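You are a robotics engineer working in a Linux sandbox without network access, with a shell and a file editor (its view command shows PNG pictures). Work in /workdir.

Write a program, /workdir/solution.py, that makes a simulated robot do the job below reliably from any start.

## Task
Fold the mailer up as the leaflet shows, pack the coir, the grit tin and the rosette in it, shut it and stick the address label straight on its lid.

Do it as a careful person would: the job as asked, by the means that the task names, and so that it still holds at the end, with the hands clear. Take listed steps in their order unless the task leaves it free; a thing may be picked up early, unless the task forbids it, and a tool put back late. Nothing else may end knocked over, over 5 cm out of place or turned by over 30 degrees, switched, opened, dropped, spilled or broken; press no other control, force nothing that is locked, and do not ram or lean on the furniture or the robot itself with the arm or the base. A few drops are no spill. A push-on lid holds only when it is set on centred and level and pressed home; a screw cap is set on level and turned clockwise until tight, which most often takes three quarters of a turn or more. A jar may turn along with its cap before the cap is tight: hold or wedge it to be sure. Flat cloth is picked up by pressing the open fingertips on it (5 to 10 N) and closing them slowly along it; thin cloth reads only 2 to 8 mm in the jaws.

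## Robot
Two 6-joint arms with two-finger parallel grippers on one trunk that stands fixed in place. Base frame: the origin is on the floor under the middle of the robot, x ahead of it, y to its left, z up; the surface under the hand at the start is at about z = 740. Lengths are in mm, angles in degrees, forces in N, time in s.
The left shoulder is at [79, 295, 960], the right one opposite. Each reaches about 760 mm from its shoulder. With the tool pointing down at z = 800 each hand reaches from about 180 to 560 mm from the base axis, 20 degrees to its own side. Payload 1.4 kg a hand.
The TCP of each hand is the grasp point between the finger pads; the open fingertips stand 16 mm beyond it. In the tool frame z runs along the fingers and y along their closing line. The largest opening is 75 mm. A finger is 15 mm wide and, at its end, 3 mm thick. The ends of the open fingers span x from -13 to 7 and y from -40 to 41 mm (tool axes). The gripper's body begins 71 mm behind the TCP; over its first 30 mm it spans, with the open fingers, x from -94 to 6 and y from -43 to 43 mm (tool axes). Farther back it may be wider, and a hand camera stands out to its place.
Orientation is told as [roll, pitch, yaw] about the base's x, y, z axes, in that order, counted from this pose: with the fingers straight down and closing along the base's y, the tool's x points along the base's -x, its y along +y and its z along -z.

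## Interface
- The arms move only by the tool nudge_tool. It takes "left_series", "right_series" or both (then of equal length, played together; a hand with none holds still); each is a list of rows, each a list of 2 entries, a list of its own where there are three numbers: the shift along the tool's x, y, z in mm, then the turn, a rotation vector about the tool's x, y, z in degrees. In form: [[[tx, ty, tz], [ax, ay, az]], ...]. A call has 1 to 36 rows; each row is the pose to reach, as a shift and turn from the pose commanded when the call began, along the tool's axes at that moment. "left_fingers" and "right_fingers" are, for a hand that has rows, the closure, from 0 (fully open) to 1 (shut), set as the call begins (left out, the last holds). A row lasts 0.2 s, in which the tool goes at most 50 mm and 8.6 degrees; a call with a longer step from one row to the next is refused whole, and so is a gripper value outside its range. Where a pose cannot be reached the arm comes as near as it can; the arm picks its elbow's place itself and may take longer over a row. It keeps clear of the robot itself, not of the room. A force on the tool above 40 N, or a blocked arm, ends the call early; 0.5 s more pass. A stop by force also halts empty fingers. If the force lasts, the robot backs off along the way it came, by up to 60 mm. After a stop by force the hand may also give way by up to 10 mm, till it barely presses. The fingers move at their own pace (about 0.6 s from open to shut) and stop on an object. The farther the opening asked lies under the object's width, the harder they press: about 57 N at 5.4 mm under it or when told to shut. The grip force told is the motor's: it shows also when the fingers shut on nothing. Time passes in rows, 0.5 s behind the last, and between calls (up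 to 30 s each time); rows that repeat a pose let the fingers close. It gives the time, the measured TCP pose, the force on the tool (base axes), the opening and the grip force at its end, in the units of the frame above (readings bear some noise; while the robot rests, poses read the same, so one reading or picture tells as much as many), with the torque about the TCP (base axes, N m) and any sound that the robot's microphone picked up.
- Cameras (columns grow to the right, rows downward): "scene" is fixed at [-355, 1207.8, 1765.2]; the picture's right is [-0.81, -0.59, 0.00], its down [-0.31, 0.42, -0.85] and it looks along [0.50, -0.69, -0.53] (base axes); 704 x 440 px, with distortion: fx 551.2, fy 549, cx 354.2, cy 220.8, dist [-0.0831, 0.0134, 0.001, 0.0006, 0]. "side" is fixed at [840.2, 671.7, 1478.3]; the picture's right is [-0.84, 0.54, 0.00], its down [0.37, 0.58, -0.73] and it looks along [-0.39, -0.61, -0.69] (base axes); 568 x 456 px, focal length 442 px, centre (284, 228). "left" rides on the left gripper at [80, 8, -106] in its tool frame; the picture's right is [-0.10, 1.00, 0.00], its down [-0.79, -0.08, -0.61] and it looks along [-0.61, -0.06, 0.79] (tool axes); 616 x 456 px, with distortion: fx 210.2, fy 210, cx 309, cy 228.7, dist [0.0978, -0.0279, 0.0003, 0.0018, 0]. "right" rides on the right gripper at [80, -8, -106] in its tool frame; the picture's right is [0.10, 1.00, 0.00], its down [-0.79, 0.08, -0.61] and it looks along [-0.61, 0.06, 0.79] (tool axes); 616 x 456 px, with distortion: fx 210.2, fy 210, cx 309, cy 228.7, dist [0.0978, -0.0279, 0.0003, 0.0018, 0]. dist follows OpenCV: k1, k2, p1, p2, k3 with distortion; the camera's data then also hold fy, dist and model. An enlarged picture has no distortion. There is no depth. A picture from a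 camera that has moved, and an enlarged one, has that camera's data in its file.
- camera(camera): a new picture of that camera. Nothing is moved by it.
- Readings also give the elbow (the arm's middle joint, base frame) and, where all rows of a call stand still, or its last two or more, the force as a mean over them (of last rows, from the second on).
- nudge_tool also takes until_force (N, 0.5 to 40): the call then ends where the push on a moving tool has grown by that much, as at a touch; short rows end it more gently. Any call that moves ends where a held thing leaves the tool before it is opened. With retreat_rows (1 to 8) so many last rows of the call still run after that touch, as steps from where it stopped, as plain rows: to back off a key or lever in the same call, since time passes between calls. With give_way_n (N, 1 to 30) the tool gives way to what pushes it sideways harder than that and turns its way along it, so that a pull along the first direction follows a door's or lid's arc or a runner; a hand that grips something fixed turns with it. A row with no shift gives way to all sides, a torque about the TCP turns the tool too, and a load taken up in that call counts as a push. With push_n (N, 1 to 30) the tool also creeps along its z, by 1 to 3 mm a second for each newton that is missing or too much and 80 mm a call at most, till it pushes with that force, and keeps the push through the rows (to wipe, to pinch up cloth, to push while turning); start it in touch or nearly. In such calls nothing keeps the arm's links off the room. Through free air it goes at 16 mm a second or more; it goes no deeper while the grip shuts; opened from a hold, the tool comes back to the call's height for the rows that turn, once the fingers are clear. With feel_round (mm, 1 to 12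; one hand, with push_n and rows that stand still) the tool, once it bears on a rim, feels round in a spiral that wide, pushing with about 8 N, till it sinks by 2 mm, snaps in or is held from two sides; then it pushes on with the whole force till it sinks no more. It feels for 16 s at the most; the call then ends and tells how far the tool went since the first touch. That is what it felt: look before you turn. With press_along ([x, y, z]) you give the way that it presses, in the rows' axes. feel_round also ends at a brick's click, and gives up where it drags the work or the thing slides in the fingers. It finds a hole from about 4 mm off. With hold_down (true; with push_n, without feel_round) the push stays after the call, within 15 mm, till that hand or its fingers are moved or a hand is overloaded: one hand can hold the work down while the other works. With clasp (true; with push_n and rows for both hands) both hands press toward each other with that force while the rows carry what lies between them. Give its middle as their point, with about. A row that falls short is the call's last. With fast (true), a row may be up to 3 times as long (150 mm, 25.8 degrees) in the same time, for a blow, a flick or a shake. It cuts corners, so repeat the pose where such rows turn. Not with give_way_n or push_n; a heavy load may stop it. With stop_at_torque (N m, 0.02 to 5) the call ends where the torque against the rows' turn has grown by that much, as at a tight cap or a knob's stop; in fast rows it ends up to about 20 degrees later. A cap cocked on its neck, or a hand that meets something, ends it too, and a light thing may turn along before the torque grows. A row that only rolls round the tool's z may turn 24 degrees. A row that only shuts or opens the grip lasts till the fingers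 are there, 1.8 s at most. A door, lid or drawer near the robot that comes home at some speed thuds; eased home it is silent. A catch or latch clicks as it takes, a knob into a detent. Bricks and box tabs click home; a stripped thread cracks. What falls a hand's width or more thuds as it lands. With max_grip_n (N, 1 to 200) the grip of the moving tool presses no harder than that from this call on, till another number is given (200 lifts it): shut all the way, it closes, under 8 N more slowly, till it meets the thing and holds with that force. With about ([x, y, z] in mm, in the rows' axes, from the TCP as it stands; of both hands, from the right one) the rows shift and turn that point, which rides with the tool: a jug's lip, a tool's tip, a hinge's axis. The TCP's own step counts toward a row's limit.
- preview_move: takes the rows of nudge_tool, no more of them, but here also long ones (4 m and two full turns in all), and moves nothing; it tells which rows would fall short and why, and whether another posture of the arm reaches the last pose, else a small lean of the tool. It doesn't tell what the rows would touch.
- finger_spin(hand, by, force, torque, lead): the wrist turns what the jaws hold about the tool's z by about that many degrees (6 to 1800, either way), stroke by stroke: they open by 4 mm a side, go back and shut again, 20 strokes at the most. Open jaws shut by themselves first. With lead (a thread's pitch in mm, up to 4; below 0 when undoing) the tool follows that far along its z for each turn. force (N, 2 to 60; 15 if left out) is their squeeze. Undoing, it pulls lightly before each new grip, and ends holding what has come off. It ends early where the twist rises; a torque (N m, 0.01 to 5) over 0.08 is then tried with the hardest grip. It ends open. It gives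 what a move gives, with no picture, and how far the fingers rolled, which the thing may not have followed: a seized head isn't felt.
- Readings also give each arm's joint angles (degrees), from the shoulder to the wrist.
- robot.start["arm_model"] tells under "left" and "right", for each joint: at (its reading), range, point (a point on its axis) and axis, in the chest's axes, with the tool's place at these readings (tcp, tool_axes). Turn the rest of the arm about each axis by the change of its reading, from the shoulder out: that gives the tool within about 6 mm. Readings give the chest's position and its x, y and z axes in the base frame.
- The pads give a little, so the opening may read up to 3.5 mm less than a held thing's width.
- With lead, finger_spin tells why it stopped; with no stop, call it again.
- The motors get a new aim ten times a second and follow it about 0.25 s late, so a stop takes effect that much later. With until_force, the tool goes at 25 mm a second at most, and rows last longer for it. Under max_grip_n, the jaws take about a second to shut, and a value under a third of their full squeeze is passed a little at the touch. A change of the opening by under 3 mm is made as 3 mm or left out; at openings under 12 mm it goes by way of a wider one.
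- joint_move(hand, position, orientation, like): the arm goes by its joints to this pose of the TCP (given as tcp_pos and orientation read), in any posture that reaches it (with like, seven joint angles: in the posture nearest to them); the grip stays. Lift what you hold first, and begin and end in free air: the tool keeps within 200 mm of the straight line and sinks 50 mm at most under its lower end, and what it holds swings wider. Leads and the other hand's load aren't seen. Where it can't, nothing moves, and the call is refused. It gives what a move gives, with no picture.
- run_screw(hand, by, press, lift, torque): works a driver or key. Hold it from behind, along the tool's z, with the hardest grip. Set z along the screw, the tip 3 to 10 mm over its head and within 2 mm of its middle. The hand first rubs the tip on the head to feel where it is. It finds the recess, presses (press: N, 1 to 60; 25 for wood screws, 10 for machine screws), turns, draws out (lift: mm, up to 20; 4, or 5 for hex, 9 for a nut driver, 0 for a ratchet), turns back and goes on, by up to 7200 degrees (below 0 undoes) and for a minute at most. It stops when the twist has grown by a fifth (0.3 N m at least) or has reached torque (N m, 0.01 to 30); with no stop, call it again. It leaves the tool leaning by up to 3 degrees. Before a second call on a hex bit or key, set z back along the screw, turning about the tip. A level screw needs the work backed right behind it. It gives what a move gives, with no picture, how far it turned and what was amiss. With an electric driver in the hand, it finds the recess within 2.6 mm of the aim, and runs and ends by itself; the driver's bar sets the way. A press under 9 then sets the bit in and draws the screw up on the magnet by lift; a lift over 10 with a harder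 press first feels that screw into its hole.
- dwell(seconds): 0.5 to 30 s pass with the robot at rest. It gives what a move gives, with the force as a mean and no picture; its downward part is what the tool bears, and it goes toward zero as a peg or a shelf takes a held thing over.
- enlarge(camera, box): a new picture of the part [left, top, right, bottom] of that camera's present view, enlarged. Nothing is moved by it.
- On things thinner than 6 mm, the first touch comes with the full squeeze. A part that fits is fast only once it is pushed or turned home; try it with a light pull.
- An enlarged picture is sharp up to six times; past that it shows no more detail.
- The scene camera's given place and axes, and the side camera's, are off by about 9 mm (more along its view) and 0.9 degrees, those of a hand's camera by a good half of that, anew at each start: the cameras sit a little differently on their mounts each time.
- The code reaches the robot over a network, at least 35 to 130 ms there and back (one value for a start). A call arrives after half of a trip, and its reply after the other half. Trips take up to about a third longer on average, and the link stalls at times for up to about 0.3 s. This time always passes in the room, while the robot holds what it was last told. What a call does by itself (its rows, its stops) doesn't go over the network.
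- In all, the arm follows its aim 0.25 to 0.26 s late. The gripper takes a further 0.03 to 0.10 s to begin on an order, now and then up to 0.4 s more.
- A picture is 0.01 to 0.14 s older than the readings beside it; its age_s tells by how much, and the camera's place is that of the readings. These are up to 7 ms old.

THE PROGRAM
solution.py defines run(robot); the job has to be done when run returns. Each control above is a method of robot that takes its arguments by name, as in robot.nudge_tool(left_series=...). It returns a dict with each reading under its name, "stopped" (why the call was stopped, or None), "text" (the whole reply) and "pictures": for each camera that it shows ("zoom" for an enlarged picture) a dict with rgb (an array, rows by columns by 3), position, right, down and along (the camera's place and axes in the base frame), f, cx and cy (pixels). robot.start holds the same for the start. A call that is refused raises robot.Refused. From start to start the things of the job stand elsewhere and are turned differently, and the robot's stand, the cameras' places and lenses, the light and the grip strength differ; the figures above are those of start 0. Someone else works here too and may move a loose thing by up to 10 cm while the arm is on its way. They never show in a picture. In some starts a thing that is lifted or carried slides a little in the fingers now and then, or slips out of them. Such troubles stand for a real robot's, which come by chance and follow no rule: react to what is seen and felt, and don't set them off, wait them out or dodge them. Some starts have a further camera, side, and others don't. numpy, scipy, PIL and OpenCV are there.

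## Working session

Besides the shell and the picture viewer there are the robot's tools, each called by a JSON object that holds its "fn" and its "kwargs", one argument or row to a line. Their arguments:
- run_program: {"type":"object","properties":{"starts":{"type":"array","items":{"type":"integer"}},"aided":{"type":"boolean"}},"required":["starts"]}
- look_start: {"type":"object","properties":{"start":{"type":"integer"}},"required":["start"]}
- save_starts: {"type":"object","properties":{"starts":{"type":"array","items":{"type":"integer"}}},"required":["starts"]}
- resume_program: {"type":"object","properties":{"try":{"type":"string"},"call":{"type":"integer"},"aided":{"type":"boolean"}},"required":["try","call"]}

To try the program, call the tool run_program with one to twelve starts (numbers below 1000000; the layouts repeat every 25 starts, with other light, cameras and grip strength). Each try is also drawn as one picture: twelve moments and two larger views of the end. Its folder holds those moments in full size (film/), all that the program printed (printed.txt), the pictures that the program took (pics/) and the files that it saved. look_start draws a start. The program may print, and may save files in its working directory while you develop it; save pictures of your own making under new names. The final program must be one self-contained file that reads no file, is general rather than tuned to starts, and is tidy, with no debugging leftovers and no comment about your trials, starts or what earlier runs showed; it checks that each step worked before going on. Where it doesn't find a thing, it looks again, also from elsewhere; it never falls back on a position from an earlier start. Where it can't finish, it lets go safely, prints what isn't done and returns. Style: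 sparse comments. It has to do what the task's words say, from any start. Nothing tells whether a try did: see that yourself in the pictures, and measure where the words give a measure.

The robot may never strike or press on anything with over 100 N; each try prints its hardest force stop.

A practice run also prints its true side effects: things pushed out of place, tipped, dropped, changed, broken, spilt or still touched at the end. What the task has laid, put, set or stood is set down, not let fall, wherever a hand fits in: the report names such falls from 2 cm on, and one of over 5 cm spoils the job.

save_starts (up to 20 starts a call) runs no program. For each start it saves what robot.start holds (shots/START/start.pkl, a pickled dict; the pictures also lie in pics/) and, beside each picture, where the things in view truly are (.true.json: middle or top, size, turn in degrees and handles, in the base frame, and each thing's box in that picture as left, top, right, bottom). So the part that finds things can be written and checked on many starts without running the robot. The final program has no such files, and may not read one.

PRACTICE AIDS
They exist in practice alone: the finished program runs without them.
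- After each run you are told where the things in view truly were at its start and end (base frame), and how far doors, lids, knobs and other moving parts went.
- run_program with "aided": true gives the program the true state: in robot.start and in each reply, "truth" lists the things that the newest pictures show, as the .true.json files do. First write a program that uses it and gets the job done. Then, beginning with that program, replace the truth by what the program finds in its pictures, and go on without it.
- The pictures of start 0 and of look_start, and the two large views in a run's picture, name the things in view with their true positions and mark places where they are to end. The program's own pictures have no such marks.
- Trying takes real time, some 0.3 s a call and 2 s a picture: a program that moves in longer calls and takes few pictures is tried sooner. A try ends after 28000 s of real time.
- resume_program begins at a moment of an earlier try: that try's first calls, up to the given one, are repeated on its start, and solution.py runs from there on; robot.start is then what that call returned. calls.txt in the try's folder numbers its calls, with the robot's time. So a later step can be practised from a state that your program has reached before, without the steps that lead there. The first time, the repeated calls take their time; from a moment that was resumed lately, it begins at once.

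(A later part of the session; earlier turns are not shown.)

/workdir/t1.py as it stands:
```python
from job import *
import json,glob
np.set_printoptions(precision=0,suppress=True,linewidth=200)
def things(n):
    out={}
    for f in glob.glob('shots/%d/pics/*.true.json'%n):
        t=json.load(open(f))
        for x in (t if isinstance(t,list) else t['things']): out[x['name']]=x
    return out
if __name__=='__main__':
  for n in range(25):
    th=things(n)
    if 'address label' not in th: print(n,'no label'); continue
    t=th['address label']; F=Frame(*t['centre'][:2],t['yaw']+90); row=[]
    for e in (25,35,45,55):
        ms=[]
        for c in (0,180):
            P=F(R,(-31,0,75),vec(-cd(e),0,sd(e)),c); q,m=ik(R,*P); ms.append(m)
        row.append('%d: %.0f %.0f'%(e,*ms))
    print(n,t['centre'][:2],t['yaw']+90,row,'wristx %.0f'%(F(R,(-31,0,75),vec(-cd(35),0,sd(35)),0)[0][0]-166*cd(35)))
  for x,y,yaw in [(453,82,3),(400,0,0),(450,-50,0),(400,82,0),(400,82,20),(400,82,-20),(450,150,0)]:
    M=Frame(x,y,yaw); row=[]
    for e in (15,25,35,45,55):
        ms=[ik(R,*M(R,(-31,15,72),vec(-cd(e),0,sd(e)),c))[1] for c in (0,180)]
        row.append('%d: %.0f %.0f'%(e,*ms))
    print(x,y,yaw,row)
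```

```bash
cd /workdir; sed -n 200,400p job.py
```

```text
    B.jaws(h,36); B.go({h:[S(100,60),S(100,100)]}); B.expect(**{h+'_outer':90,h+'_top':85,h+'_inner':95})
def seat(B,h):
    "Strokes the double wall down till its tabs are in their slots."
    M=look(B,h,5); S=lambda z,**k: side_pose(M,h,100,z,**k); stroke=dict(ahead=-25,a=-5)
    B.go({h:S(48,**stroke)},{h:26},rest=1); B.settle(h); B.jaws(h,0,6,max_grip_n=12)
    B.go({h:S(33,**stroke)},step=3,rest=1); B.jaws(h,26,max_grip_n=200); B.sync(h)
    B.go({h:S(92)}); B.go({h:S(84,a=5)},{h:0},rest=2); B.settle(h); B.hold(h,22); B.unhold(h,25*UP)
    B.expect(**{h+'_outer':90,h+'_top':91,h+'_inner':88})
def hold_side(B,h):
    M=look(B,h,5); S=lambda z: side_pose(M,h,100,z,ahead=-30,a=0)
    B.go({h:S(95)},{h:36},rest=1); B.go({h:S(30)},rest=1); B.settle(h); B.jaws(h,0)
    need(B.width(h)>5,'the side wall was missed')
def side_poses(M,h): return [(h,side_pose(M,h,*v)) for v in ((235,165,30),(262,80,58),(160,57,62),(54,72,45,75),(100,92))]
def first_ears(B):
    h=B.first; o=OTHER[h]
    tow(B,o,spot(B,385,lambda M:ear_poses(M,h))); B.hold(o,18); B.expect(front=87); review(B,h)
    fold_ears(B,h); stand_walls(B,h); hold_ears(B,h); B.unhold(o,0*UP); let_go(B,o,30)
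def second_ears(B):
    h=B.first; o=OTHER[h]; review(B,o,0,front=3)
    tow(B,h,spot(B,385,lambda M:ear_poses(M,o)+side_poses(M,o))); review(B,o); fold_ears(B,o)
def lock_side(B,h):
    raise_side(B,h); roll(B,h); seat(B,h)
def first_side(B):
    o=OTHER[B.first]; lock_side(B,o); hold_side(B,o); let_go(B,B.first,40)
    B.expect(**{B.first+'_front_ear':84,B.first+'_back_ear':80})
PACKING=Frame(375,10,0)
def second_side(B):
    h=B.first; o=OTHER[h]; review(B,h,0,**{h+'_front_ear':8,h+'_back_ear':8})
    tow(B,o,spot(B,385,lambda M:side_poses(M,h))); lock_side(B,h)
    B.travel({h:lookout(B.place,h)}); B.travel({h:lookout(PACKING,h)}); tow(B,o,PACKING); let_go(B,o,40); review(B,o)
# For each of the goods: its widths, where along the box it lands and where it is slid to, and the hand's lean.
GOODS={'coir':((44,64),-49,-49,20),'grit tin':((51,),21,10,14),'rosette':((43,),65,59,8)}
def grasp(place,side,tilt):
    "A hand that closes across side and leans toward it, with its fingertips at place."
    T=axes(-UP*cd(tilt)-side*sd(tilt),side)
    return place-T@vec(3,0,16),T
def best_grasp(name,F):
    "The heading, lean and width with which a thing is best taken."
    widths,_,_,least=GOODS[name]; turns=[(F.yaw+90*k,widths[k%2]) for k in range(4)] if name=='coir' else [(turn,widths[0]) for turn in range(0,360,15)]
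    def worth(g):
        reach=margin(L,*(grasp(F.o+UP*z,g[0],g[1]) for z in (10,80)))
        return min(reach,8)+reach/50+g[0][1]/4-(g[1]-least)/3-(g[2]-widths[0])/2
    return max(((rv(UP*turn)[:,0],least+more,width) for turn,width in turns for more in (0,6,12)),key=worth)
def fetch(B,name):
    "Takes one of the goods off the board; gives the lean of the hand."
    side,tilt,width=best_grasp(name,B.seen[name]); opening=min(75,width+24)
    F=close_in(B,L,name,lambda F:grasp(F.o+UP*80,*best_grasp(name,F)[:2]),opening)
    side,tilt,width=min((best_grasp(name,F),(side,tilt,width)),key=lambda g:(name!='coir')*-g[0]@B.cmd[L][1][:,0]); G=lambda z: grasp(F.o+UP*z,side,tilt)
    B.go({L:G(45)},{L:min(75,width+24)},rest=1); B.settle(L); B.go({L:G(16)},step=12,rest=1); B.settle(L,tries=1); B.feel(L,4); foot=B.tip(L)[2]-TABLE
    need(foot<20,'a finger landed on the '+name)
    B.go({L:G(foot+4)},rest=1); B.jaws(L,0,6,max_grip_n=12); need(abs(B.width(L)-width)<8,'the '+name+' was missed')
    need(B.go({L:[G(foot+20),G(75)]},step=15),'the '+name+' slipped')
    return tilt
def put(B,name,tilt):
    _,land,b,_=GOODS[name]; P=lambda M,b,z: grasp(M.o+M.R@(-2,b,z),M.R[:,1],tilt)
    B.travel({L:P(B.place,190,100)},step=25); M=approach(B,L,lambda M:P(M,land,105)); B.settle(L)
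    need(B.go({L:[P(M,land,30),P(M,land,10),P(M,b,8)]},step=12,rest=1),'the '+name+' did not go in')
    B.jaws(L,B.width(L)+8,max_grip_n=200); B.go({L:[P(M,b+10*sd(tilt),25),P(M,b+30*sd(tilt),115)]},step=20)
def unpacked(B):
    "The goods that are not seen in the box."
    M=approach(B,L,lambda M:M(L,(-15,20,135),lean(-15,5)),0); cam=B.shot(L).view(B.err)
    for name in GOODS: B.judge_thing(name,spy(cam,name,3,M,90),cam)  #D
    return [name for name in GOODS if spy(cam,name,3,M,90) is None]
def pack(B):
    left=list(GOODS); scout(B,L,*left)  #D
    for name in left: put(B,name,fetch(B,name))
    need(not unpacked(B),'not packed')
def lid_angle(B): return B.box.A['back']+B.box.A['lid']-90
def on_lid(lid,u,v=0):
    "A point u along the lid from its hinge and v off its inner face; lid is counted from upright."
    return vec(64-u*sd(lid)-v*cd(lid),0,70+u*cd(lid)-v*sd(lid))
def hold_front(B,h,b,out):
    P=lambda M,z,a=-63: M(h,(a,b,z),lean(0,out),0)
    M=approach(B,h,lambda M:P(M,120,-80),30); B.go({h:[P(M,85),P(M,45)]},rest=1); B.settle(h); B.jaws(h,0)
    need(B.width(h)>1,'the front wall was missed')
def leave_front(B,h):
    B.jaws(h,30); B.sync(h); B.shift({h:[B.place.axes(h)@(-z/8,z/3,z) for z in (10,30,50,80,110)]}); B.travel({h:lookout(B.place,h)})
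def turn_wing(B,h):
    "Pinches a wing and turns it forward."
    M=B.place; lid=lid_angle(B); wing=max(B.box.A[h+' wing'],-lid/2); P=lambda lid,wing: wing_pose(M,h,90,90+lid,wing,38,72)
    B.travel({h:drawn(P(lid,wing),60)},{h:44}); B.go({h:P(lid,wing)},rest=1); B.jaws(h,0)
    if B.width(h)>1: B.go({h:[P(lid+(8-lid)*k,wing+(104-wing)*k) for k in (.25,.5,.75,1)]+[P(4,80),P(0,56)]},step=12,rest=1)
    B.jaws(h,30); B.leave(h,drawn(B.cmd[h],55))
    B.expect(lid=lid/2+90-B.box.A['back'],**{h+'_wing':45}); review(B,h,0,shift=12,lid=8,**{h+'_wing':22})
def squeeze_wing(B,h):
    "The front finger pushes a wing inward, and the jaws press it onto the lid."
    M=B.place; lid=lid_angle(B); run=on_lid(lid,1)-on_lid(lid,0)
    def P(b,ahead,width,force=0):
        pose=M(h,on_lid(lid,64,ahead-width/2)+(0,b,0),run*sd(24)+(0,cd(24),0),-run)
        return lead(h,pose,M.axes(h)@(0,-force,0),TIP)
    B.travel({h:drawn(P(150,36,60),45)},{h:60}); B.go({h:P(150,36,60)},rest=1); B.settle(h); B.go({h:[P(75,34,60,2),P(54,26,60,2)]},step=10,rest=1)
    for b,ahead,width in ((49,22,42),(48,19,29),(48,15,19)): B.insist({h:P(b,ahead,width,1)},{h:width},rest=2)
    B.insist({h:P(56,28,46)},{h:46}); B.leave(h,[P(105,32,46),drawn(P(130,32,46),50)])
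    B.expect(**{h+'_wing':85}); review(B,h,0,shift=12,lid=8,**{h+'_wing':22})
def fold_wing(B,h):
    review(B,h,0,lid=8,**{h+'_wing':8})
    for _ in range(5):
        if B.box.A[h+' wing']<40: turn_wing(B,h)
        elif B.box.A[h+' wing']<78: squeeze_wing(B,h)
    need(B.box.A[h+' wing']>70,'the '+h+' wing does not stay in')
def fold_flaps(B):
    B.travel({L:lookout(B.place,L)}); hold_front(B,R,66,23); fold_wing(B,L); leave_front(B,R); hold_front(B,L,52,42); fold_wing(B,R)
def tuck(B):  #D
    for _ in range(3):
        if B.box.A['tuck']<35: fold_tuck(B,R)
    leave_front(B,L); need(B.box.A['tuck']>30,'the tuck flap does not stay in')
def way(angle): return vec(-sd(angle),0,cd(angle))
def tuck_pose(M,h,lid,angle):
    "The hand on the tuck flap, whose angle is counted from upright."
    out=np.interp(angle,[20,70],[38,28])
    return M(h,on_lid(lid,125)+30*way(angle)+(0,35,0),way(max(angle,3))*cd(out)+(0,sd(out),0),0)
def fold_tuck(B,h):
    M=review(B,h,56,lid=8,tuck=8); lid=lid_angle(B); now=lid+B.box.A['tuck']; P=lambda *v: tuck_pose(M,h,*v)
    B.travel({h:drawn(P(lid,now),70)}); B.go({h:P(lid,now)},rest=1); B.jaws(h,0)
    if B.width(h)>1: B.go({h:[P(-5,max(now,25)),P(-8,50),P(-12,76),P(-30,80),P(-10,62),P(-5,48)]},step=12,turn=5,rest=1)
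    B.jaws(h,30); B.leave(h,drawn(B.cmd[h],70),rest=1); B.expect(lid=-10,tuck=50); review(B,h,shift=12,lid=8,tuck=22)
def shut_pose(M,h,lid,tuck,width,tilt,force=0,gap=2):
    "The near fingertip on the tuck flap."
    pose=M(h,on_lid(lid,125)+45*way(lid+tuck)-gap*way(lid+tuck+90)+(0,10,0),lean(-tilt,8),0,pad=way(tilt+90)*width/2)
    return lead(h,pose,M.R@way(lid+tuck+90)*force,TIP)
def shut(B,h):
    "One hand tips the lid forward and bends the tuck flap in; the other presses the lid home."
    o=OTHER[h]; M=B.place; lid=lid_angle(B); tuck=B.box.A['tuck']; P=lambda *v: shut_pose(M,h,*v); start=P(lid,tuck,75,28,0,18)
    B.travel({h:drawn(start,35)},{h:75}); B.go({h:start},rest=1); B.settle(h)
    B.go({h:[P(lid+4,tuck,75,26),P(20,tuck+8,75,20,1),P(22,80,75,17,2)]},step=8,rest=1)
    for v in [(22,92,62,14,3),(22,106,54,12,3),(24,120,48,8,2)]: B.insist({h:P(*v)},{h:v[2]},step=8,rest=1)
    for lid in (36,48,56,63,69): B.insist({h:P(lid,120,48,lid-25,1)},step=8,rest=1)
    Q=lambda lid,gap: M(o,on_lid(lid,55,-gap)+(0,45,0),lean(-3,25),0)
    B.travel({o:Q(70,70)},{o:0}); B.go({o:Q(70,0)},step=10,rest=1); B.insist({h:drawn(B.cmd[h],50)},step=8,rest=1)
    B.go({o:[Q(lid,-3) for lid in (80,86,92)]},step=5,rest=1); B.hold(o,15)
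    B.go({h:lifted(carried(B.cmd[h],M,M.moved(-20,SG[h]*60)),20)}); B.travel({h:lookout(M,h)}); B.unhold(o,70*UP)
    B.expect(lid=90,tuck=90,left_wing=90,right_wing=90); review(B,o,shift=15,lid=6)
def shut_box(B): shut(B,L)
def label_pose(F,slew,tilt,z,back=0,a=0,roll=0):
    "The right hand on the outer front corner of the label, which is bent up by tilt; z is the height of the bend."
    end=way(90-tilt); up=end*cd(slew)+(0,sd(slew),0); bend=vec(a-15.3,39,z)
    pose=F(R,bend+end*16+up*back,up,np.cross(way(-tilt),up))
    return turned(pose,F.o+F.axes(R)@(bend*(1,.45,1)),-roll*F.R[:,0])
PEEL=[(26,71,28),(22,71),(22,90,0,0,8),(24,150)]
def slews(F):
    "The angles by which the hand may slew outward at the feeder, the best first."
    return sorted(range(-30,46,5),key=lambda slew:abs(slew)/8-min(10,margin(R,*[label_pose(F,slew,*v) for v in PEEL])))
def stick_pose(M,slew,z,back=0):
    return label_pose(M,slew,24,70+z,back,61.3-np.sqrt(61.3**2-min(z,30)**2),-8*min(1,z/30))
def press_pose(M,a,b,z): return M(L,(a,b,70+z),lean(5,20),0)
def watch_pose(M): return M(L,(50,105,175),lean(0,15))
def turn_box(B):
    "Turns the shut box so that the hand with the label can reach its lid."
    slew=slews(B.seen['label'])[0]
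    poses=lambda M:[(R,stick_pose(M.moved(turn=turn),slew,*v)) for v in ((70,),(2,),(2,40)) for turn in (-8,0)]+[(L,press_pose(M,32,-33,10)),(L,watch_pose(M))]
    T=spot(B,410,poses,52)
    print(slew,T.o,T.yaw,T.cost)  #D
    for _ in range(3):
        if off(B.place,T)>20: drag(B,T,0,75,70,14)
def peel(B):
    "Pinches a corner of the label that stands over the feeder, and peels it up from there."
    park(B,L,R); F=close_in(B,R,'label',lambda F:F(R,(-45,0,165),lean(-10,0)),36); ranked=slews(F)
    slew=next((v for v in ranked if all(B.reaches(R,label_pose(F,v,*pose)) for pose in PEEL)),ranked[0]); P=lambda *v,**k: label_pose(F,slew,*v,**k); B.grip=slew
    print(slew)  #D
    B.travel({R:P(35,110,30)},{R:36}); B.travel({R:P(*PEEL[0])}); B.settle(R); B.go({R:P(22,71)},step=10,rest=1); B.settle(R)
    B.go({R:P(22,75)},{R:14},rest=2); B.jaws(R,0,4); pinched=B.tip(R)[2]
    for z,roll in ((79,2),(83,4),(86,6),(88,8),(90,10),(92,12)):
        B.go({R:P(22,z,roll=roll)},step=10,rest=2)
        if B.tip(R)[2]>pinched+7: break
    for z in (96,104): B.go({R:P(22,z)},step=10,rest=2); need(B.force(R)[2]>-14,'the label does not come off')
    B.go({R:P(*PEEL[3])},step=12,turn=2)
def held_label(B,slew):
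    "How far the label has shifted and turned in the fingers, or None if it is not seen there."
    (p,T),(p0,T0)=B.pose(R),label_pose(ROOM,slew,0,0); Q=T@T0.T
    return slip(B.shot(L).view(B.err),p+Q@(ROOM.o+(-15.3,-39,0)-p0),Q)
def dab(B,M,*spots):
    for a,b in spots:
        B.go({L:[press_pose(M,a,b,24),press_pose(M,a,b,9)]},rest=1); B.feel(L,12); B.shift({L:[UP*z for z in (5,15,30,30)]}); B.sync(L)
def stick(B):
    "Lays the label's far end on the lid, pins it and draws the fingers off the near end."
    slew=B.grip; M=review(B,L,0)
    B.travel({R:stick_pose(M,slew,80)},step=20); B.go({R:stick_pose(M,slew,62)},rest=1); B.settle(R)
    B.travel({L:watch_pose(M)}); found=held_label(B,slew); print('slip',found)
    need(found is not None,'the label is not in the hand')
    P=lambda *v: stick_pose(M.moved(*-found[:2]),slew-found[2],*v)
    B.go({R:P(55)},rest=1); B.settle(R); B.go({R:[P(z) for z in (44,36,28,20,11,2)]},step=3,rest=2)
    B.travel({L:press_pose(M,32,0,50)}); dab(B,M,(32,0),(32,-33)); B.go({L:[press_pose(M,8,-33,18),press_pose(M,8,-33,8)]},rest=1); B.hold(L,15)
    B.jaws(R,12); B.go({R:P(2,40)},step=5,rest=1); B.unhold(L,25*UP); B.go({R:P(65,50)}); B.travel({R:lookout(M,R)})
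def press(B):
    M=B.place; dab(B,M,(0,0),(32,33),(0,33),(-30,33),(-30,-33),(-30,0))
    B.go({L:press_pose(M,-30,0,60)}); M=review(B,L,lid=6,tuck=6); F=spy(B.shot(L).view(B.err),'label',70,M,60); print(F and (M.local(L,F.o),F.yaw-M.yaw)); B.pic(L,'a6'); B.pic(R,'a7')
def prepare(B):
    B.box=survey(B); B.set_gauge(B.box)  #D
    scout(B,L,*GOODS); scout(B,R,'label'); B.things=obstacles(B)
STAGES=[prepare,take_wing,raise_back,crease_back,raise_front,first_ears,second_ears,first_side,second_side,pack,fold_flaps,tuck,shut_box,turn_box,peel,stick,press]
```

```bash
cd /workdir; cat see.py
```

```text
from kin import *
class Cam:
    def __init__(s,p):
        s.rgb=p['rgb']; s.o=vec(*p['position'])
        s.R=Rotation.from_matrix(np.stack([p['right'],p['down'],p['along']],1)).as_matrix()
        s.f=vec(p['f'],p.get('fy',p['f'])); s.c=vec(p['cx'],p['cy']); s.dist=vec(*p.get('dist',[0]*5))
        I=np.log(s.rgb.astype(np.float32)+12); s.tone=I.mean(2); s.warm=I[...,0]-I[...,2]
        grey=(cv2.blur(s.warm,(3,3))<.2)&(s.tone<4.8)
        s.arm=cv2.dilate(cv2.morphologyEx(grey.astype(np.uint8),cv2.MORPH_OPEN,np.ones((7,7))),np.ones((9,9)))
        s.img=np.dstack([s.tone,1.6*cv2.GaussianBlur(s.warm,(0,0),.7),s.arm.astype(np.float32)])
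    def px(s,X):
        d=(X-s.o)@s.R; z=np.maximum(d[...,2],1); x,y=np.clip(d[...,0]/z,-1.9,1.9),np.clip(d[...,1]/z,-1.9,1.9)
        k1,k2,p1,p2,k3=s.dist; r=np.minimum(x*x+y*y,3.2); g=1+k1*r+k2*r*r+k3*r**3
        return np.stack([x*g+2*p1*x*y+p2*(r+2*x*x),y*g+p1*(r+2*y*y)+2*p2*x*y],-1)*s.f+s.c
    def ray(s,uv):
        K=np.array([[s.f[0],0,s.c[0]],[0,s.f[1],s.c[1]],[0,0,1]])
        n=cv2.undistortPointsIter(np.array(uv,float).reshape(-1,1,2),K,s.dist,None,None,(3,40,1e-8))[:,0]
        return (np.c_[n,np.ones(len(n))]@s.R.T).reshape(*np.shape(uv)[:-1],3)
    def on(s,uv,z): r=s.ray(uv); return s.o+r*(z-s.o[2])/r[...,2:]
    def at(s,uv,img=None):
        m=uv.reshape(len(uv),-1,2).astype(np.float32); img=s.img if img is None else img
        v=cv2.remap(img,m[...,0],m[...,1],cv2.INTER_LINEAR,borderValue=(0,0,1) if img is s.img else 0)
        return v.reshape(*uv.shape[:-1],*img.shape[2:])
def mirrored(P): return P+[(a,-b) for a,b in P[::-1]]
# name: parent, a point of the hinge, its axis, the flat outline
PARTS={'base':(None,(0,0),(0,1,0),mirrored([(-64,103),(64,103)])),
 'front':('base',(-64,0),(0,1,0),mirrored([(-133.5,100),(-64,100)])),
 'back':('base',(64,0),(0,-1,0),mirrored([(64,100),(133,100)])),
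 'lid':('back',(133,0),(0,-1,0),mirrored([(133,93),(258,93)])),
 'tuck':('lid',(258,0),(0,-1,0),mirrored([(258,87),(298,87),(309,84),(317,76),(320,65)]))}
for g,k in ((1,'left'),(-1,'right')):
    for n,(parent,b,P) in {
        'front ear':('front',100,[(-67,100),(-67,157),(-71,161),(-116,161),(-128.5,136),(-131,100)]),
        'back ear':('back',100,[(67,100),(67,157),(71,161),(116,161),(128.5,136),(131,100)]),
        'wing':('lid',93,[(135,93),(136,100),(144,117),(161,137),(188,154),(230,154),(251,93)]),
        'outer':('base',103,[(-66,103),(-66,173),(66,173),(66,103)]),
        'top':(k+' outer',172,[(-63,172),(-63,179),(63,179),(63,172)]),
        'inner':(k+' top',179,[(-62,179),(-58.5,246),(58.5,246),(62,179)])}.items():
        PARTS[k+' '+n]=(parent,(0,g*b),(g,0,0),[(a,g*v) for a,v in P])
NAMES=list(PARTS)
def chain(n): return [n]+chain(PARTS[n][0]) if n else []
MOVES=np.array([[m in chain(n) for m in NAMES] for n in NAMES])
CUT,CREASE,SLOT=0,1,2
def edgelets():
    E=[]
    def add(i,u,v,kind,out):
        n=max(1,round(np.linalg.norm(v-u)/13))
        E.extend(np.r_[i,kind,u+(v-u)*(j+.5)/n,0,(v-u)/n,0,out,0] for j in range(n))
    def along(n,u,v): return all(abs(np.cross(np.r_[w-PARTS[n][1],0],PARTS[n][2])[2])<1.5 for w in (u,v))
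    for i,n in enumerate(NAMES):
        P=np.array(PARTS[n][3],float)
        for u,v in zip(P,np.roll(P,-1,0)):
            out=unit([u[1]-v[1],v[0]-u[0]]); out*=np.sign(out@(u-P.mean(0)))
            if i and along(n,u,v): add(i,u,v,CREASE,out)
            elif np.linalg.norm(u-v)>7.5 and not any(PARTS[m][0]==n and along(m,u,v) for m in NAMES): add(i,u,v,CUT,out)
    for a in (-34,34):
        for b in (-96.7,96.7):
            add(0,vec(a-12,b),vec(a+12,b),SLOT,vec(0,1))
            for e in (-1,1): add(0,vec(a+13.2*e,b-1.2),vec(a+13.2*e,b+1.2),CUT,vec(-e,0))
    E=np.array(E)
    return E[:,0].astype(int),E[:,1].astype(int),E[:,2:5],E[:,5:8],E[:,8:]
PANEL,KIND,MID,SPAN,OUT=edgelets()
def sides(P):
    P=np.array(P,float); N=(np.roll(P,-1,0)-P)[:,::-1]*(1,-1); N/=np.linalg.norm(N,axis=1)[:,None]
    N*=np.sign(((P-P.mean(0))*N).sum(1))[:,None]
    return N,(N*P).sum(1)
SIDES=[sides(PARTS[n][3]) for n in NAMES]
class Mailer:
    def __init__(s,o,R,A={}): s.o=vec(*o); s.R=np.array(R); s.A={n:A.get(n,0.) for n in NAMES}
    def copy(s): return Mailer(s.o,s.R,s.A)
    def panels(s):
        P={}
        for n,(parent,p,axis,_) in PARTS.items():
            Rp,tp=P[parent] if parent else (s.R,s.o+1.5*s.R[:,2]); Q=rv(vec(*axis)*s.A[n]); p=vec(*p,0)
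            P[n]=Rp@Q,tp+Rp@(p-Q@p)
        return np.array([v[0] for v in P.values()]),np.array([v[1] for v in P.values()])
    def edges(s,eye):
        "middles and spans of the edge pieces, on the faces that are turned to the eye"
        Q,t=s.panels(); Qe=Q[PANEL]; turn=lambda V:np.einsum('nij,nj->ni',Qe,V)
        X=turn(MID)+t[PANEL]; N=Qe[:,:,2]
        return X+1.5*N*np.sign(((eye-X)*N).sum(1))[:,None],turn(SPAN)
    def hidden(s,eye,X,slack=5):
        out=np.zeros(len(X),bool); far=np.linalg.norm(X-eye,axis=1)
        for Q,t,(N,c) in zip(*s.panels(),SIDES):
            e=(eye-t)@Q; x=(X-t)@Q; k=e[2]/(e[2]-x[:,2]+1e-9); hit=e[:2]+(x[:,:2]-e[:2])*k[:,None]
            out|=(k>0)&((1-k)*far>slack)&(abs(x[:,2])>1.6)&((hit@N.T-c).max(1)<1.5)
        return out
def smooth(P,sigma,order=0):
    return gaussian_filter1d(P,sigma,1,order=order,mode='nearest')
def profiles(cam,box,reach):
    "for each visible edge piece, how much the picture looks like it at each distance across it"
    X,T=box.edges(cam.o); U=cam.px(X[:,None]+T[:,None]*np.linspace(-.4,.4,7)[:,None]); u=U[:,3]; t=U[:,6]-U[:,0]
    size=np.linalg.norm(t,axis=1); n=t[:,::-1]*(1,-1)/(size[:,None]+1e-9); H,W=cam.tone.shape
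    ok=~box.hidden(cam.o,X)&(abs(u-(W/2,H/2))<(W/2-4,H/2-4)).all(1)&((X-cam.o)@cam.R[:,2]>30)&(size>.5)
    i=np.flatnonzero(ok); d=np.arange(-reach,reach+.1,.5)
    if not len(i): return i,u[i],n[i],d,np.zeros((0,len(d))),0
    P=cam.at(U[i,None]+n[i,None,None]*d[:,None,None]).mean(2)
    step=2*np.linalg.norm(smooth(P[...,:2],1.6,1),axis=2)
    scale=np.linalg.norm(cam.px(X[i]+box.panels()[0][PANEL[i]].transpose(0,2,1)[:,0]*OUT[i,:1]+box.panels()[0][PANEL[i]].transpose(0,2,1)[:,1]*OUT[i,1:2])-u[i],axis=1)
    widths=np.array([2.5,4,6,9]); pick=abs(np.log(widths/(4.5*scale[:,None]+1e-3))).argmin(1)
    valley=np.stack([w*w*smooth(P[...,0],w,2) for w in widths])[pick,np.arange(len(i))]
    flat=(KIND[i]==SLOT)|(KIND[i]==CREASE)&(abs(np.array(list(box.A.values())))[PANEL[i]]<15)
    g=np.where(flat[:,None],np.maximum(valley,0)/np.where(KIND[i]==SLOT,.12,.02)[:,None],step/.05)
    peak=(g>=np.roll(g,1,1))&(g>np.roll(g,-1,1))&(smooth(P[...,2],2)<.02)
    apart=u[i,None]-u[i]; across=abs((apart*n[i]).sum(2)); along=abs((apart*t[i]).sum(2))/size[i]
    piled=((across<2.5)&(along<.3*(size[i]+size[i,None]))&(abs(n[i]@n[i].T)>.9)).sum(1)
    return i,u[i],n[i],d,peak*g*g/(1+g*g)*(np.minimum(1,.3+size[i]/8)/piled)[:,None],((cam.at(u[i,None])[:,0,2]<.1)/piled).sum()
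def twists(box,X,i):
    "motion of points of the panels for a unit of each of the mailer's parameters"
    Q,t=box.panels(); J=np.zeros((len(X),3,5+len(NAMES))); J[:,:,:3]=np.eye(3)
    for k in range(3): J[:,:,3+k]=np.cross(np.eye(3)[k],X-box.o)*np.pi/180
    for k,n in enumerate(NAMES[1:],1):
        J[:,:,5+k]=np.cross(Q[k]@PARTS[n][2],X-t[k]-Q[k]@(*PARTS[n][1],0))*np.pi/180*MOVES[PANEL[i],k][:,None]
    return J
def grad(cam,X,n): return np.stack([((cam.px(X+e*.1)-cam.px(X))*n).sum(1)*10 for e in np.eye(3)],1)
def fit(cam,box,B,sigmas=(6,4,2.5,1.5,1,.8),z=None):
    """Moves the mailer onto the picture's edges. The columns of B are the changes of
    (x, y, z, turn about x, y, z, hinge angles) that one standard deviation allows."""
    z=np.zeros(B.shape[1]) if z is None else z; now=moved(box,B@z)
    for sigma in sigmas:
        i,u,n,d,g,count=profiles(cam,now,int(2.5*sigma+8))
        if len(i)<8: return box,0.,0
        X=now.edges(cam.o)[0][i]; J=np.einsum('ni,nij->nj',grad(cam,X,n),twists(now,X,i))@B; z0=z
        for _ in range(6):
            w=g*np.exp(-.5*((d-(J@(z-z0))[:,None])/sigma)**2); total=w.sum(1)
            aim=(w@d)/(total+1e-9)+J@z0; k=total/(total+.3)/max(sigma,1.5)**2
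            z=np.linalg.solve(J.T*k@J+np.eye(len(z)),J.T*k@aim)
        now=moved(box,B@z)
    good=(g*np.exp(-.5*((d-(J@(z-z0))[:,None])/sigma)**2)).max(1)
    now.info=J.T*k@J; now.good=(i,good); now.z=z; now.res=aim-J@z; now.u=u
    return now,good.sum()-z@z/4,count
def moved(box,v): return Mailer(box.o+v[:3],rv(v[3:6])@box.R,{n:box.A[n]+a for n,a in zip(NAMES,np.r_[0,v[6:]])})
def about(box,point,shift,turn):
    "parameter changes for shifts and for turns about a point"
    B=np.zeros((5+len(NAMES),6)); B[:3,:3]=np.eye(3)*shift; B[3:6,3:]=np.eye(3)*turn
    B[:3,3:]=np.cross(np.eye(3),box.o-point).T*np.radians(turn)
    return B
def likeness(cam,box):
    i,u,n,d,g,count=profiles(cam,box,6)
    return (g*np.exp(-d*d/4)).max(1,initial=0).sum()-.15*count
def follow(cam,box,shift=8,tilt=0,**loose):
    """The mailer as a picture shows it, from a guess that may be off by the given spreads.
    Also gives the share of edges found and the spread that is left to each angle."""
    hinges=[loose.get(n.replace(' ','_'),1.5) for n in NAMES[1:]]; rigid=about(box,box.o,1,1)*(shift,shift,2*tilt,tilt,tilt,shift/2.5)
    B=np.c_[about(box,cam.o,1,.3),rigid,np.eye(5+len(NAMES))[:,6:]*hinges]; e=np.eye(B.shape[1])
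    def worth(z): return likeness(cam,moved(box,B@z))-z@z/4
    def refine(z,sigmas):
        now=fit(cam,box,B,sigmas,z)[0]
        return getattr(now,'z',z)
    starts=[0*e[0]]+[g*e[k] for k in (6,7,9,10,11) for g in (-1.3,1.3) if norm(B[:,k])>2]
    z=max((refine(z,(6,3.5,2,1.2)) for z in starts),key=worth)
    for _ in range(2):
        for k,spread in enumerate(hinges,12):
            if spread>4:
                best=max((z+e[k]*(v-z[k]) for v in np.arange(-2.6,2.7,max(3/spread,.09))),key=worth)
                if abs(best[k]-z[k])*spread>2: z=max(z,refine(best,(2,1.2)),key=worth)
        z=max(z,refine(z,(4,2.5,1.5,1)),key=worth)
    now,score,count=fit(cam,box,B,(1,.8),z)
    if not count: return box,0,None
    doubt=np.sqrt(np.diag(B[:,6:]@np.linalg.inv(now.info+e)[6:,6:]@B[:,6:].T))
    found=moved(box,B[:,6:]@now.z[6:]); found.good=now.good  #D
    return found,score/(count+20),doubt
def draw(cam,box,scale=1):
    im=cv2.resize(cam.rgb,None,fx=scale,fy=scale,interpolation=cv2.INTER_CUBIC); X,T=box.edges(cam.o); ok=~box.hidden(cam.o,X)&((X-cam.o)@cam.R[:,2]>30)
    good=dict(zip(*box.good)) if hasattr(box,'good') else {}
    for j in np.flatnonzero(ok):
        a,b=(cam.px(X[j]+np.outer([-.25,.25],T[j]))+.5)*scale-.5
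        cv2.line(im,tuple((a*16).astype(int)),tuple((b*16).astype(int)),(0,255,0) if good.get(j,0)>.3 else (255,0,255),1,cv2.LINE_AA,4)
    return im
def fingertips(cam,guess):
    "where the dark fingers end in a hand's picture, near the guessed pixels"
    out=[]; k=4
    for u in np.round(guess).astype(int):
        crop=cam.rgb[u[1]-30:u[1]+45,u[0]-40:u[0]+40].astype(np.float32)
        red=cv2.resize(cv2.GaussianBlur(crop[...,0],(0,0),.6),None,fx=k,fy=k,interpolation=cv2.INTER_CUBIC)
        level=(np.percentile(red[-60:],8)+np.median(red[:160]))/2
        for _ in range(2):
            dark=cv2.morphologyEx((red<level).astype(np.uint8),cv2.MORPH_OPEN,np.ones((7,7)))
            n,label=cv2.connectedComponents(dark); low=label[-1][label[-1]>0]
            if not len(low): return None
            ys,xs=np.nonzero(label==np.bincount(low).argmax()); y=ys.min(); x=xs[ys<y+3*k].mean()
            if y<4*k or not 8*k<x<72*k: return None
            level=(np.percentile(red[y+5*k:y+20*k,int(x)-3*k:int(x)+3*k],15)+np.median(red[y-4*k:y+4*k,int(x)-8*k:int(x)+8*k]))/2
        out.append(u+(-40,-30)+(vec(x,y-.5)+.5)/k-.5)
    return np.array(out)
def overhead(cam,z,x,y,step,img=None):
    "The picture laid on the level plane at z; rows run along x and columns along y."
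    X,Y=np.meshgrid(np.arange(*x,step),np.arange(*y,step),indexing='ij'); P=np.dstack([X,Y,X*0+z])
    return cam.at(np.where(((P-cam.o)@cam.R[:,2]>20)[...,None],cam.px(P),-9),img)
def blank_guesses(cam,count=3):
    "Places at which the outline of the flat blank parts greyer card from warmer wood."
    V=cv2.resize(overhead(cam,TABLE+3,(0,900),(-500,600),2.),None,fx=.5,fy=.5,interpolation=cv2.INTER_AREA)
    G=np.dstack(np.gradient(cv2.GaussianBlur(V[...,1],(0,0),1.2))); G*=(cv2.dilate(V[...,2],np.ones((3,3)))<.1)[...,None]/(norm(G,2)[...,None]+.03)
    G=cv2.GaussianBlur(G.astype(np.float32),(0,0),1); found=[]; cut=(KIND==CUT)&(PANEL>0)
    for yaw in range(-48,49,3):
        Q=rv((0,0,yaw))[:2,:2]; K=np.zeros((171,171,2),np.float32); i=np.round(MID[cut,:2]@Q.T/4).astype(int)+85
        np.add.at(K,(i[:,0],i[:,1]),OUT[cut,:2]@Q.T)
        S=sum(cv2.filter2D(G[...,c],-1,K[...,c],borderType=cv2.BORDER_CONSTANT) for c in (0,1))[50:145,70:190]
        r,c=np.unravel_index(S.argmax(),S.shape); found.append((S.max(),201+4*r,-219+4*c,yaw))
    best=[]
    for f in sorted(found)[::-1]:
        if all(norm(vec(*f[1:])-b[1:])>12 for b in best): best.append(f)
    return [Mailer((x,y,TABLE),rv((0,0,yaw))) for _,x,y,yaw in best[:count]]
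def ring(r,z): return [(r*cd(a),r*sd(a),z) for a in range(0,360,15)]
def slab(a,b,*heights): return [(u*a/2,v*b/2,z) for u in (-1,1) for v in (-1,1) for z in heights]
SHAPES={'coir':vec(*slab(64,44,1,22)),'grit tin':vec(*ring(25,22)),'rosette':vec(*ring(25,21),*ring(13,31),*ring(14,8)),'label':vec(*slab(92,100,0))}
FAN=vec(*ring(1,0))[:,:2]
def blobs(cam,name):
    "Outlines of the patches that have a thing's colour, judged against the wood's."
    I=np.log(cv2.GaussianBlur(cam.rgb,(0,0),.7)+12.); r,g,b=(I-np.median(I[cam.warm>=min(.5,cam.warm.max())],0)).transpose(2,0,1); green=g-.6*r-.4*b
    masks=[green>.14] if name=='coir' else [green<-.11] if name=='rosette' else [(b-r>.34)&(b>v)&(green<.2) for v in (-.1,.2,.5)]
    for mask in masks:
        mask=cv2.morphologyEx(mask.astype(np.uint8),cv2.MORPH_OPEN,np.ones((2,2)),anchor=(0,0))
        mask=cv2.morphologyEx(np.roll(mask,(1,1),(0,1)),cv2.MORPH_CLOSE,np.ones((3,3)))
        yield from (c[:,0] for c in cv2.findContours(mask,cv2.RETR_EXTERNAL,cv2.CHAIN_APPROX_NONE)[0] if len(c)>20)
def find(cam,name,z):
    "Places (x, y, yaw) at which a thing that stands at height z fits the picture, each with its misfit in mm."
    shape=SHAPES[name]; found=[]
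    def outline(v): return cam.px(shape@rv((0,0,v[2])).T+(*v[:2],z))
    for blob in blobs(cam,name):
        X=cam.on(blob.mean(0),z+shape[:,2].mean()); scale=norm(X-cam.o)/cam.f[0]; reach=(blob@FAN.T).max(0)
        if not (120<X[0]<780 and abs(X[1])<760 and (X-cam.o)@cam.R[:,2]>0): continue
        if not .5<cv2.contourArea(cv2.convexHull(blob))/cv2.contourArea(cv2.convexHull(outline((*X[:2],0)).astype(np.float32)))<1.7: continue
        def misfit(v): return np.r_[((outline(v)@FAN.T).max(0)+v[3]-reach)*scale,v[3]*2]
        turns={'coir':(0,45,90,135),'label':(-25,25)}.get(name,(0,))
        best=min((least_squares(misfit,(*X[:2],yaw,0),loss='soft_l1',x_scale=(1,1,1,.5),max_nfev=25) for yaw in turns),key=lambda f:f.cost)
        found.append((np.sqrt(np.mean(best.fun**2)),best.x[:3]))
    return sorted(found,key=lambda f:f[0])
def hanging(dx,dy,turn,kink,sag,curl):
    "The corners of a label's free parts in the axes of the corner that is held."
    o,Q=vec(dx,dy-11,0),rv(UP*turn)@rv((0,kink,0)); corners=[]; end=30.7*vec(cd(curl),-sd(curl))
    for column,bend in enumerate((0,sag,curl)):
        Q=Q@rv((-bend,0,0)); line=[end+(30.7,0),(30.7,0),(0,0)]+[end*(-1,1)]*(column>0)
        corners+=[o+Q@(x,y,z) for x,z in line for y in (0,33.3)]; o=o+Q@(0,33.3,0)
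    return np.array(corners)
def slip(cam,bend,Q):
    "Shift and turn of a label that hangs from a corner at bend with the axes Q, or None."
    mean,spread=vec(0,0,0,13,9,2),vec(5,5,6,6,5,2)
    def outline(z): return cam.px(hanging(*mean+spread*z[:6])@Q.T+bend+UP*z[6]*2)
    first=outline(np.zeros(7)); free=FAN@unit(cam.px(bend-15*Q[:,0])-first.mean(0))<.55; found=[]
    for blob in blobs(cam,'label'):
        if cv2.contourArea(blob)>1500 and norm(blob.mean(0)-first.mean(0))<70:
            reach=(blob@FAN.T).max(0)
            found.append(least_squares(lambda z:np.r_[((outline(z)@FAN.T).max(0)-reach)[free],z],np.zeros(7),loss='soft_l1'))
    best=min(found,key=lambda f:f.cost,default=None)
    print('slip costs',[f.cost for f in found])  #D
    return spread[:3]*best.x[:3] if best and best.cost<14 else None
```

```bash
cd /workdir; cat t17.py; cat t9.py; cat lg; grep -n "==" runs/170_start3/log.txt; sed -n '/== crease_back/,$p' runs/170_start3/log.txt
```

```text
from job import *
h,o=L,R
def aloft(M,pose): return lifted(turned(pose,M.o+M.axes(h)@(0,-246,0),M.R[:,0]*SG[h]*10),25)
for wing,skew in ((8,32),(18,32),(8,24)):
 print(wing,skew)
 for y in (-60,0,90):
  for yaw in (-16,-8,0,8,16):
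    out=[]
    for x in (385,400,415,430,445):
        M=Frame(x,y,yaw); F=Frame(x,y,yaw); F.o,F.R=aloft(M,(M.o,M.R)); g=aloft(M,wing_pose(M,h,88,68,wing,skew,66))
        out.append('%3.0f/%3.0f'%(margin(h,g,drawn(g,42)),margin(o,wall_pose(F,o,60,0,5,56),wall_pose(F,o,60,0,34,58),wall_pose(F,o,60),wall_pose(M,o,97))))
    print(y,yaw,*out,sep='\t')
from dry import *
import t1,dev,time,sys
spots=[]; real=job.spot
f=lambda M:'%.0f,%.0f,%.0f'%(*M.o[:2],M.yaw)
for n in (map(int,sys.argv[1:]) if sys.argv[1:] else range(25)):
    th=t1.things(n); m=th['mailer']; t=time.time()
    B=Fake(Mailer((*m['centre'][:2],740),rv(UP*(m['yaw']+90))),L,th); B.things=obstacles(B); job.print=lambda *a:None; out=[]
    for st in STAGES[1:]: st(B); out.append(f(B.place))
    print(n,B.first[0],' '.join(o for i,o in enumerate(out) if i==0 or o!=out[i-1]),'|',worst(B,1),'|',arms(B,12),'|',room_gaps(B,th,6))
#!/bin/bash
d=$(ls -d /workdir/runs/* | tail -1); [ -n "$1" ] && d=$(ls -d /workdir/runs/$1_*)
cat $d/log.txt | cut -c1-260; grep -A12 Traceback $d/printed.txt | tail -8; tail -1 $d/calls.txt
1:== prepare /0 t=0
19:== take_wing /29 t=35
86:== raise_back /95 t=138
103:== crease_back /111 t=173
117:== raise_front /124 t=198
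133:== first_ears /139 t=248
== crease_back /111 t=173
112 crease_back:108 LOOK R q0.32 err 2 -2 r0.4 t0 back=137/99? lid=10/10 Lwin=-14/-5
113 crease_back:111 go R 25 52 58 F -6 5 1 w0 back=137
114 crease_back:113 go L -33 140 85 F -12 20 9 w1.9 R 7 51 44 F 1 4 13 w0 back=143 lid=-4 Lbe=-13 Lwin=-8 Rbe=-13 x=408 y=-3
115 crease_back:113 go L -41 140 75 F -15 24 18 w1.9 R 1 52 34 F 5 3 24 w0 back=150 lid=-8 Lbe=-30 Rbe=-30 yaw=-6
116 crease_back:113 go L -43 140 71 F -13 26 15 w2.1 R -1 53 28 F 4 0 28 w0 back=154 lid=-12 Lbe=-44 Rbe=-44
117 crease_back:113 go L -45 141 65 F -6 14 5 w2.1 R -4 53 21 F 5 0 29 w0 back=161 lid=-20 Rbe=-69
118 crease_back:113 go L -45 141 64 F -3 12 3 w2.1 R -5 53 18 F 1 0 29 w0 Rbe=-78
119 crease_back:114 go L -19 143 79 F -15 5 2 w3.8 lid=-53 Lbe=-79 Lwin=-4
120 crease_back:115 go L -36 141 79 F -4 9 -1 w1.9 R 15 41 61 F -8 5 0 w0 back=156 lid=-26 Lbe=-67 Rbe=-67
121 crease_back:115 go R 88 217 126 F 2 0 -3 w0 Lbe=-62 Rbe=-62
122 crease_back:116 go L 23 144 122 F -7 4 6 w2.1 lid=-37 Lbe=-43 Lwin=18 Lout=3 Rbe=-43 x=426 yaw=-10 tilt=3
123 approach:63 trav R -60 219 170 F 5 -1 1 w75 back=119 Lfe=2
124 crease_back:117 LOOK R q0.48 err -1 -2 r-0.1 t1 back=118/119 lid=-37/-38 Lwin=18/19
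== raise_front /124 t=198
125 raise_front:125 go L 67 121 187 F 1 2 -3 w1.9 back=89 lid=-16 Lwin=24 Lout=1 x=445 y=-5 yaw=-15 tilt=7 !! left h..(row 10: joint 4 at its end (1 is at the shoulder); short by 7.0 mm and 1.0 degrees)
126 raise_front:126 LOOK R q0.30 err -11 -5 r2.2 t8 back=100/89 lid=-37/-16 Lwin=18/24
127 raise_front:128 trav R -132 74 113 F 1 0 4 w75 x=442
128 raise_front:128 sett R -130 75 113 F -2 0 3 w75
129 raise_front:128 go R -101 62 41 F -3 4 2 w75
130 raise_front:129 insi R -112 61 49 F 1 -2 -4 w45.1 lid=-23 Rout=-2 x=448
131 raise_front:129 insi R -119 64 65 F -4 -1 -4 w24.3 lid=-27 Lwin=26 x=453 y=-9 tilt=11
132 raise_front:129 insi R -97 70 86 F -3 0 -2 w1.9 front=60 lid=-29 x=457 y=-5 tilt=7
133 raise_front:131 jaws L 57 109 196 F -4 0 -2 w36.1 front=56 lid=-21 Lwin=9 Rout=2 Rtop=2 x=455 tilt=9
134 raise_front:131 go L 43 112 199 F 7 0 0 w36.1 !! left h..(row 1: joint 4 at its end (1 is at the shoulder); short by 7.0 mm and 0.0 degrees)
135 raise_front:132 go R -101 90 38 F 0 1 0 w0 front=35 Lwin=7 Rtop=-0 x=488 y=8 yaw=-19 tilt=0 !! stopped in row 9 (right hand): the held thing left the tool; the commanded pose is now the measured one
136 approach:63 trav L -127 170 168 F 7 2 0 w0
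137 raise_front:133 LOOK L q0.20 err -35 1 r0.3 t0 front=87/35 back=108/90 lid=-30/-20? Lwin=10/7?
138 approach:63 trav L -57 217 168 F -12 -5 -3 w0
139 raise_front:133 LOOK L q0.44 err 0 2 r0.4 t0 front=86/35 back=89/90 lid=-20/-20? Lwin=14/7
== first_ears /139 t=248
140 tow:136 go R -149 134 37 F 4 -4 -3 w0 front=27 x=474 y=3
141 first_ears:218 hold R -150 135 26 F 1 -1 1 w0
142 first_ears:218 hold R -150 136 18 F 0 1 3 w0
143 first_ears:218 hold R -150 135 10 F 0 1 3 w0
144 first_ears:218 hold R -150 136 3 F 0 1 6 w0
145 first_ears:218 hold R -150 136 3 F 0 2 11 w0
146 first_ears:218 hold R -150 136 2 F 0 4 22 w0
147 approach:63 trav L -226 164 168 F 4 1 1 w0
148 first_ears:218 LOOK L q0.19 err -67 -14 r19.3 t0 front=87/27
149 approach:63 trav L -51 220 168 F -11 -3 -3 w0
150 first_ears:218 LOOK L q0.46 err -1 -1 r0.1 t0 front=87/27 Lwin=14/7
151 fold_ear:152 trav L 11 205 116 F -6 0 0 w0 !! left h..(row 4: joint 4 at its end (1 is at the shoulder); short by 15.0 mm and 2.0 degrees)
152 fold_ear:152 trav L 12 196 112 F -1 -1 3 w0 !! left h..(row 4: the arm can't take that pose from this posture; short by 28.0 mm and 2.0 degrees)
FAILED a hand did not get through: out of reach
  ALL front 27 | back 88 | lid -20 | left back ear -43 | left wing 7 | right back ear -43 | M [474.4   3.3] -18
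```

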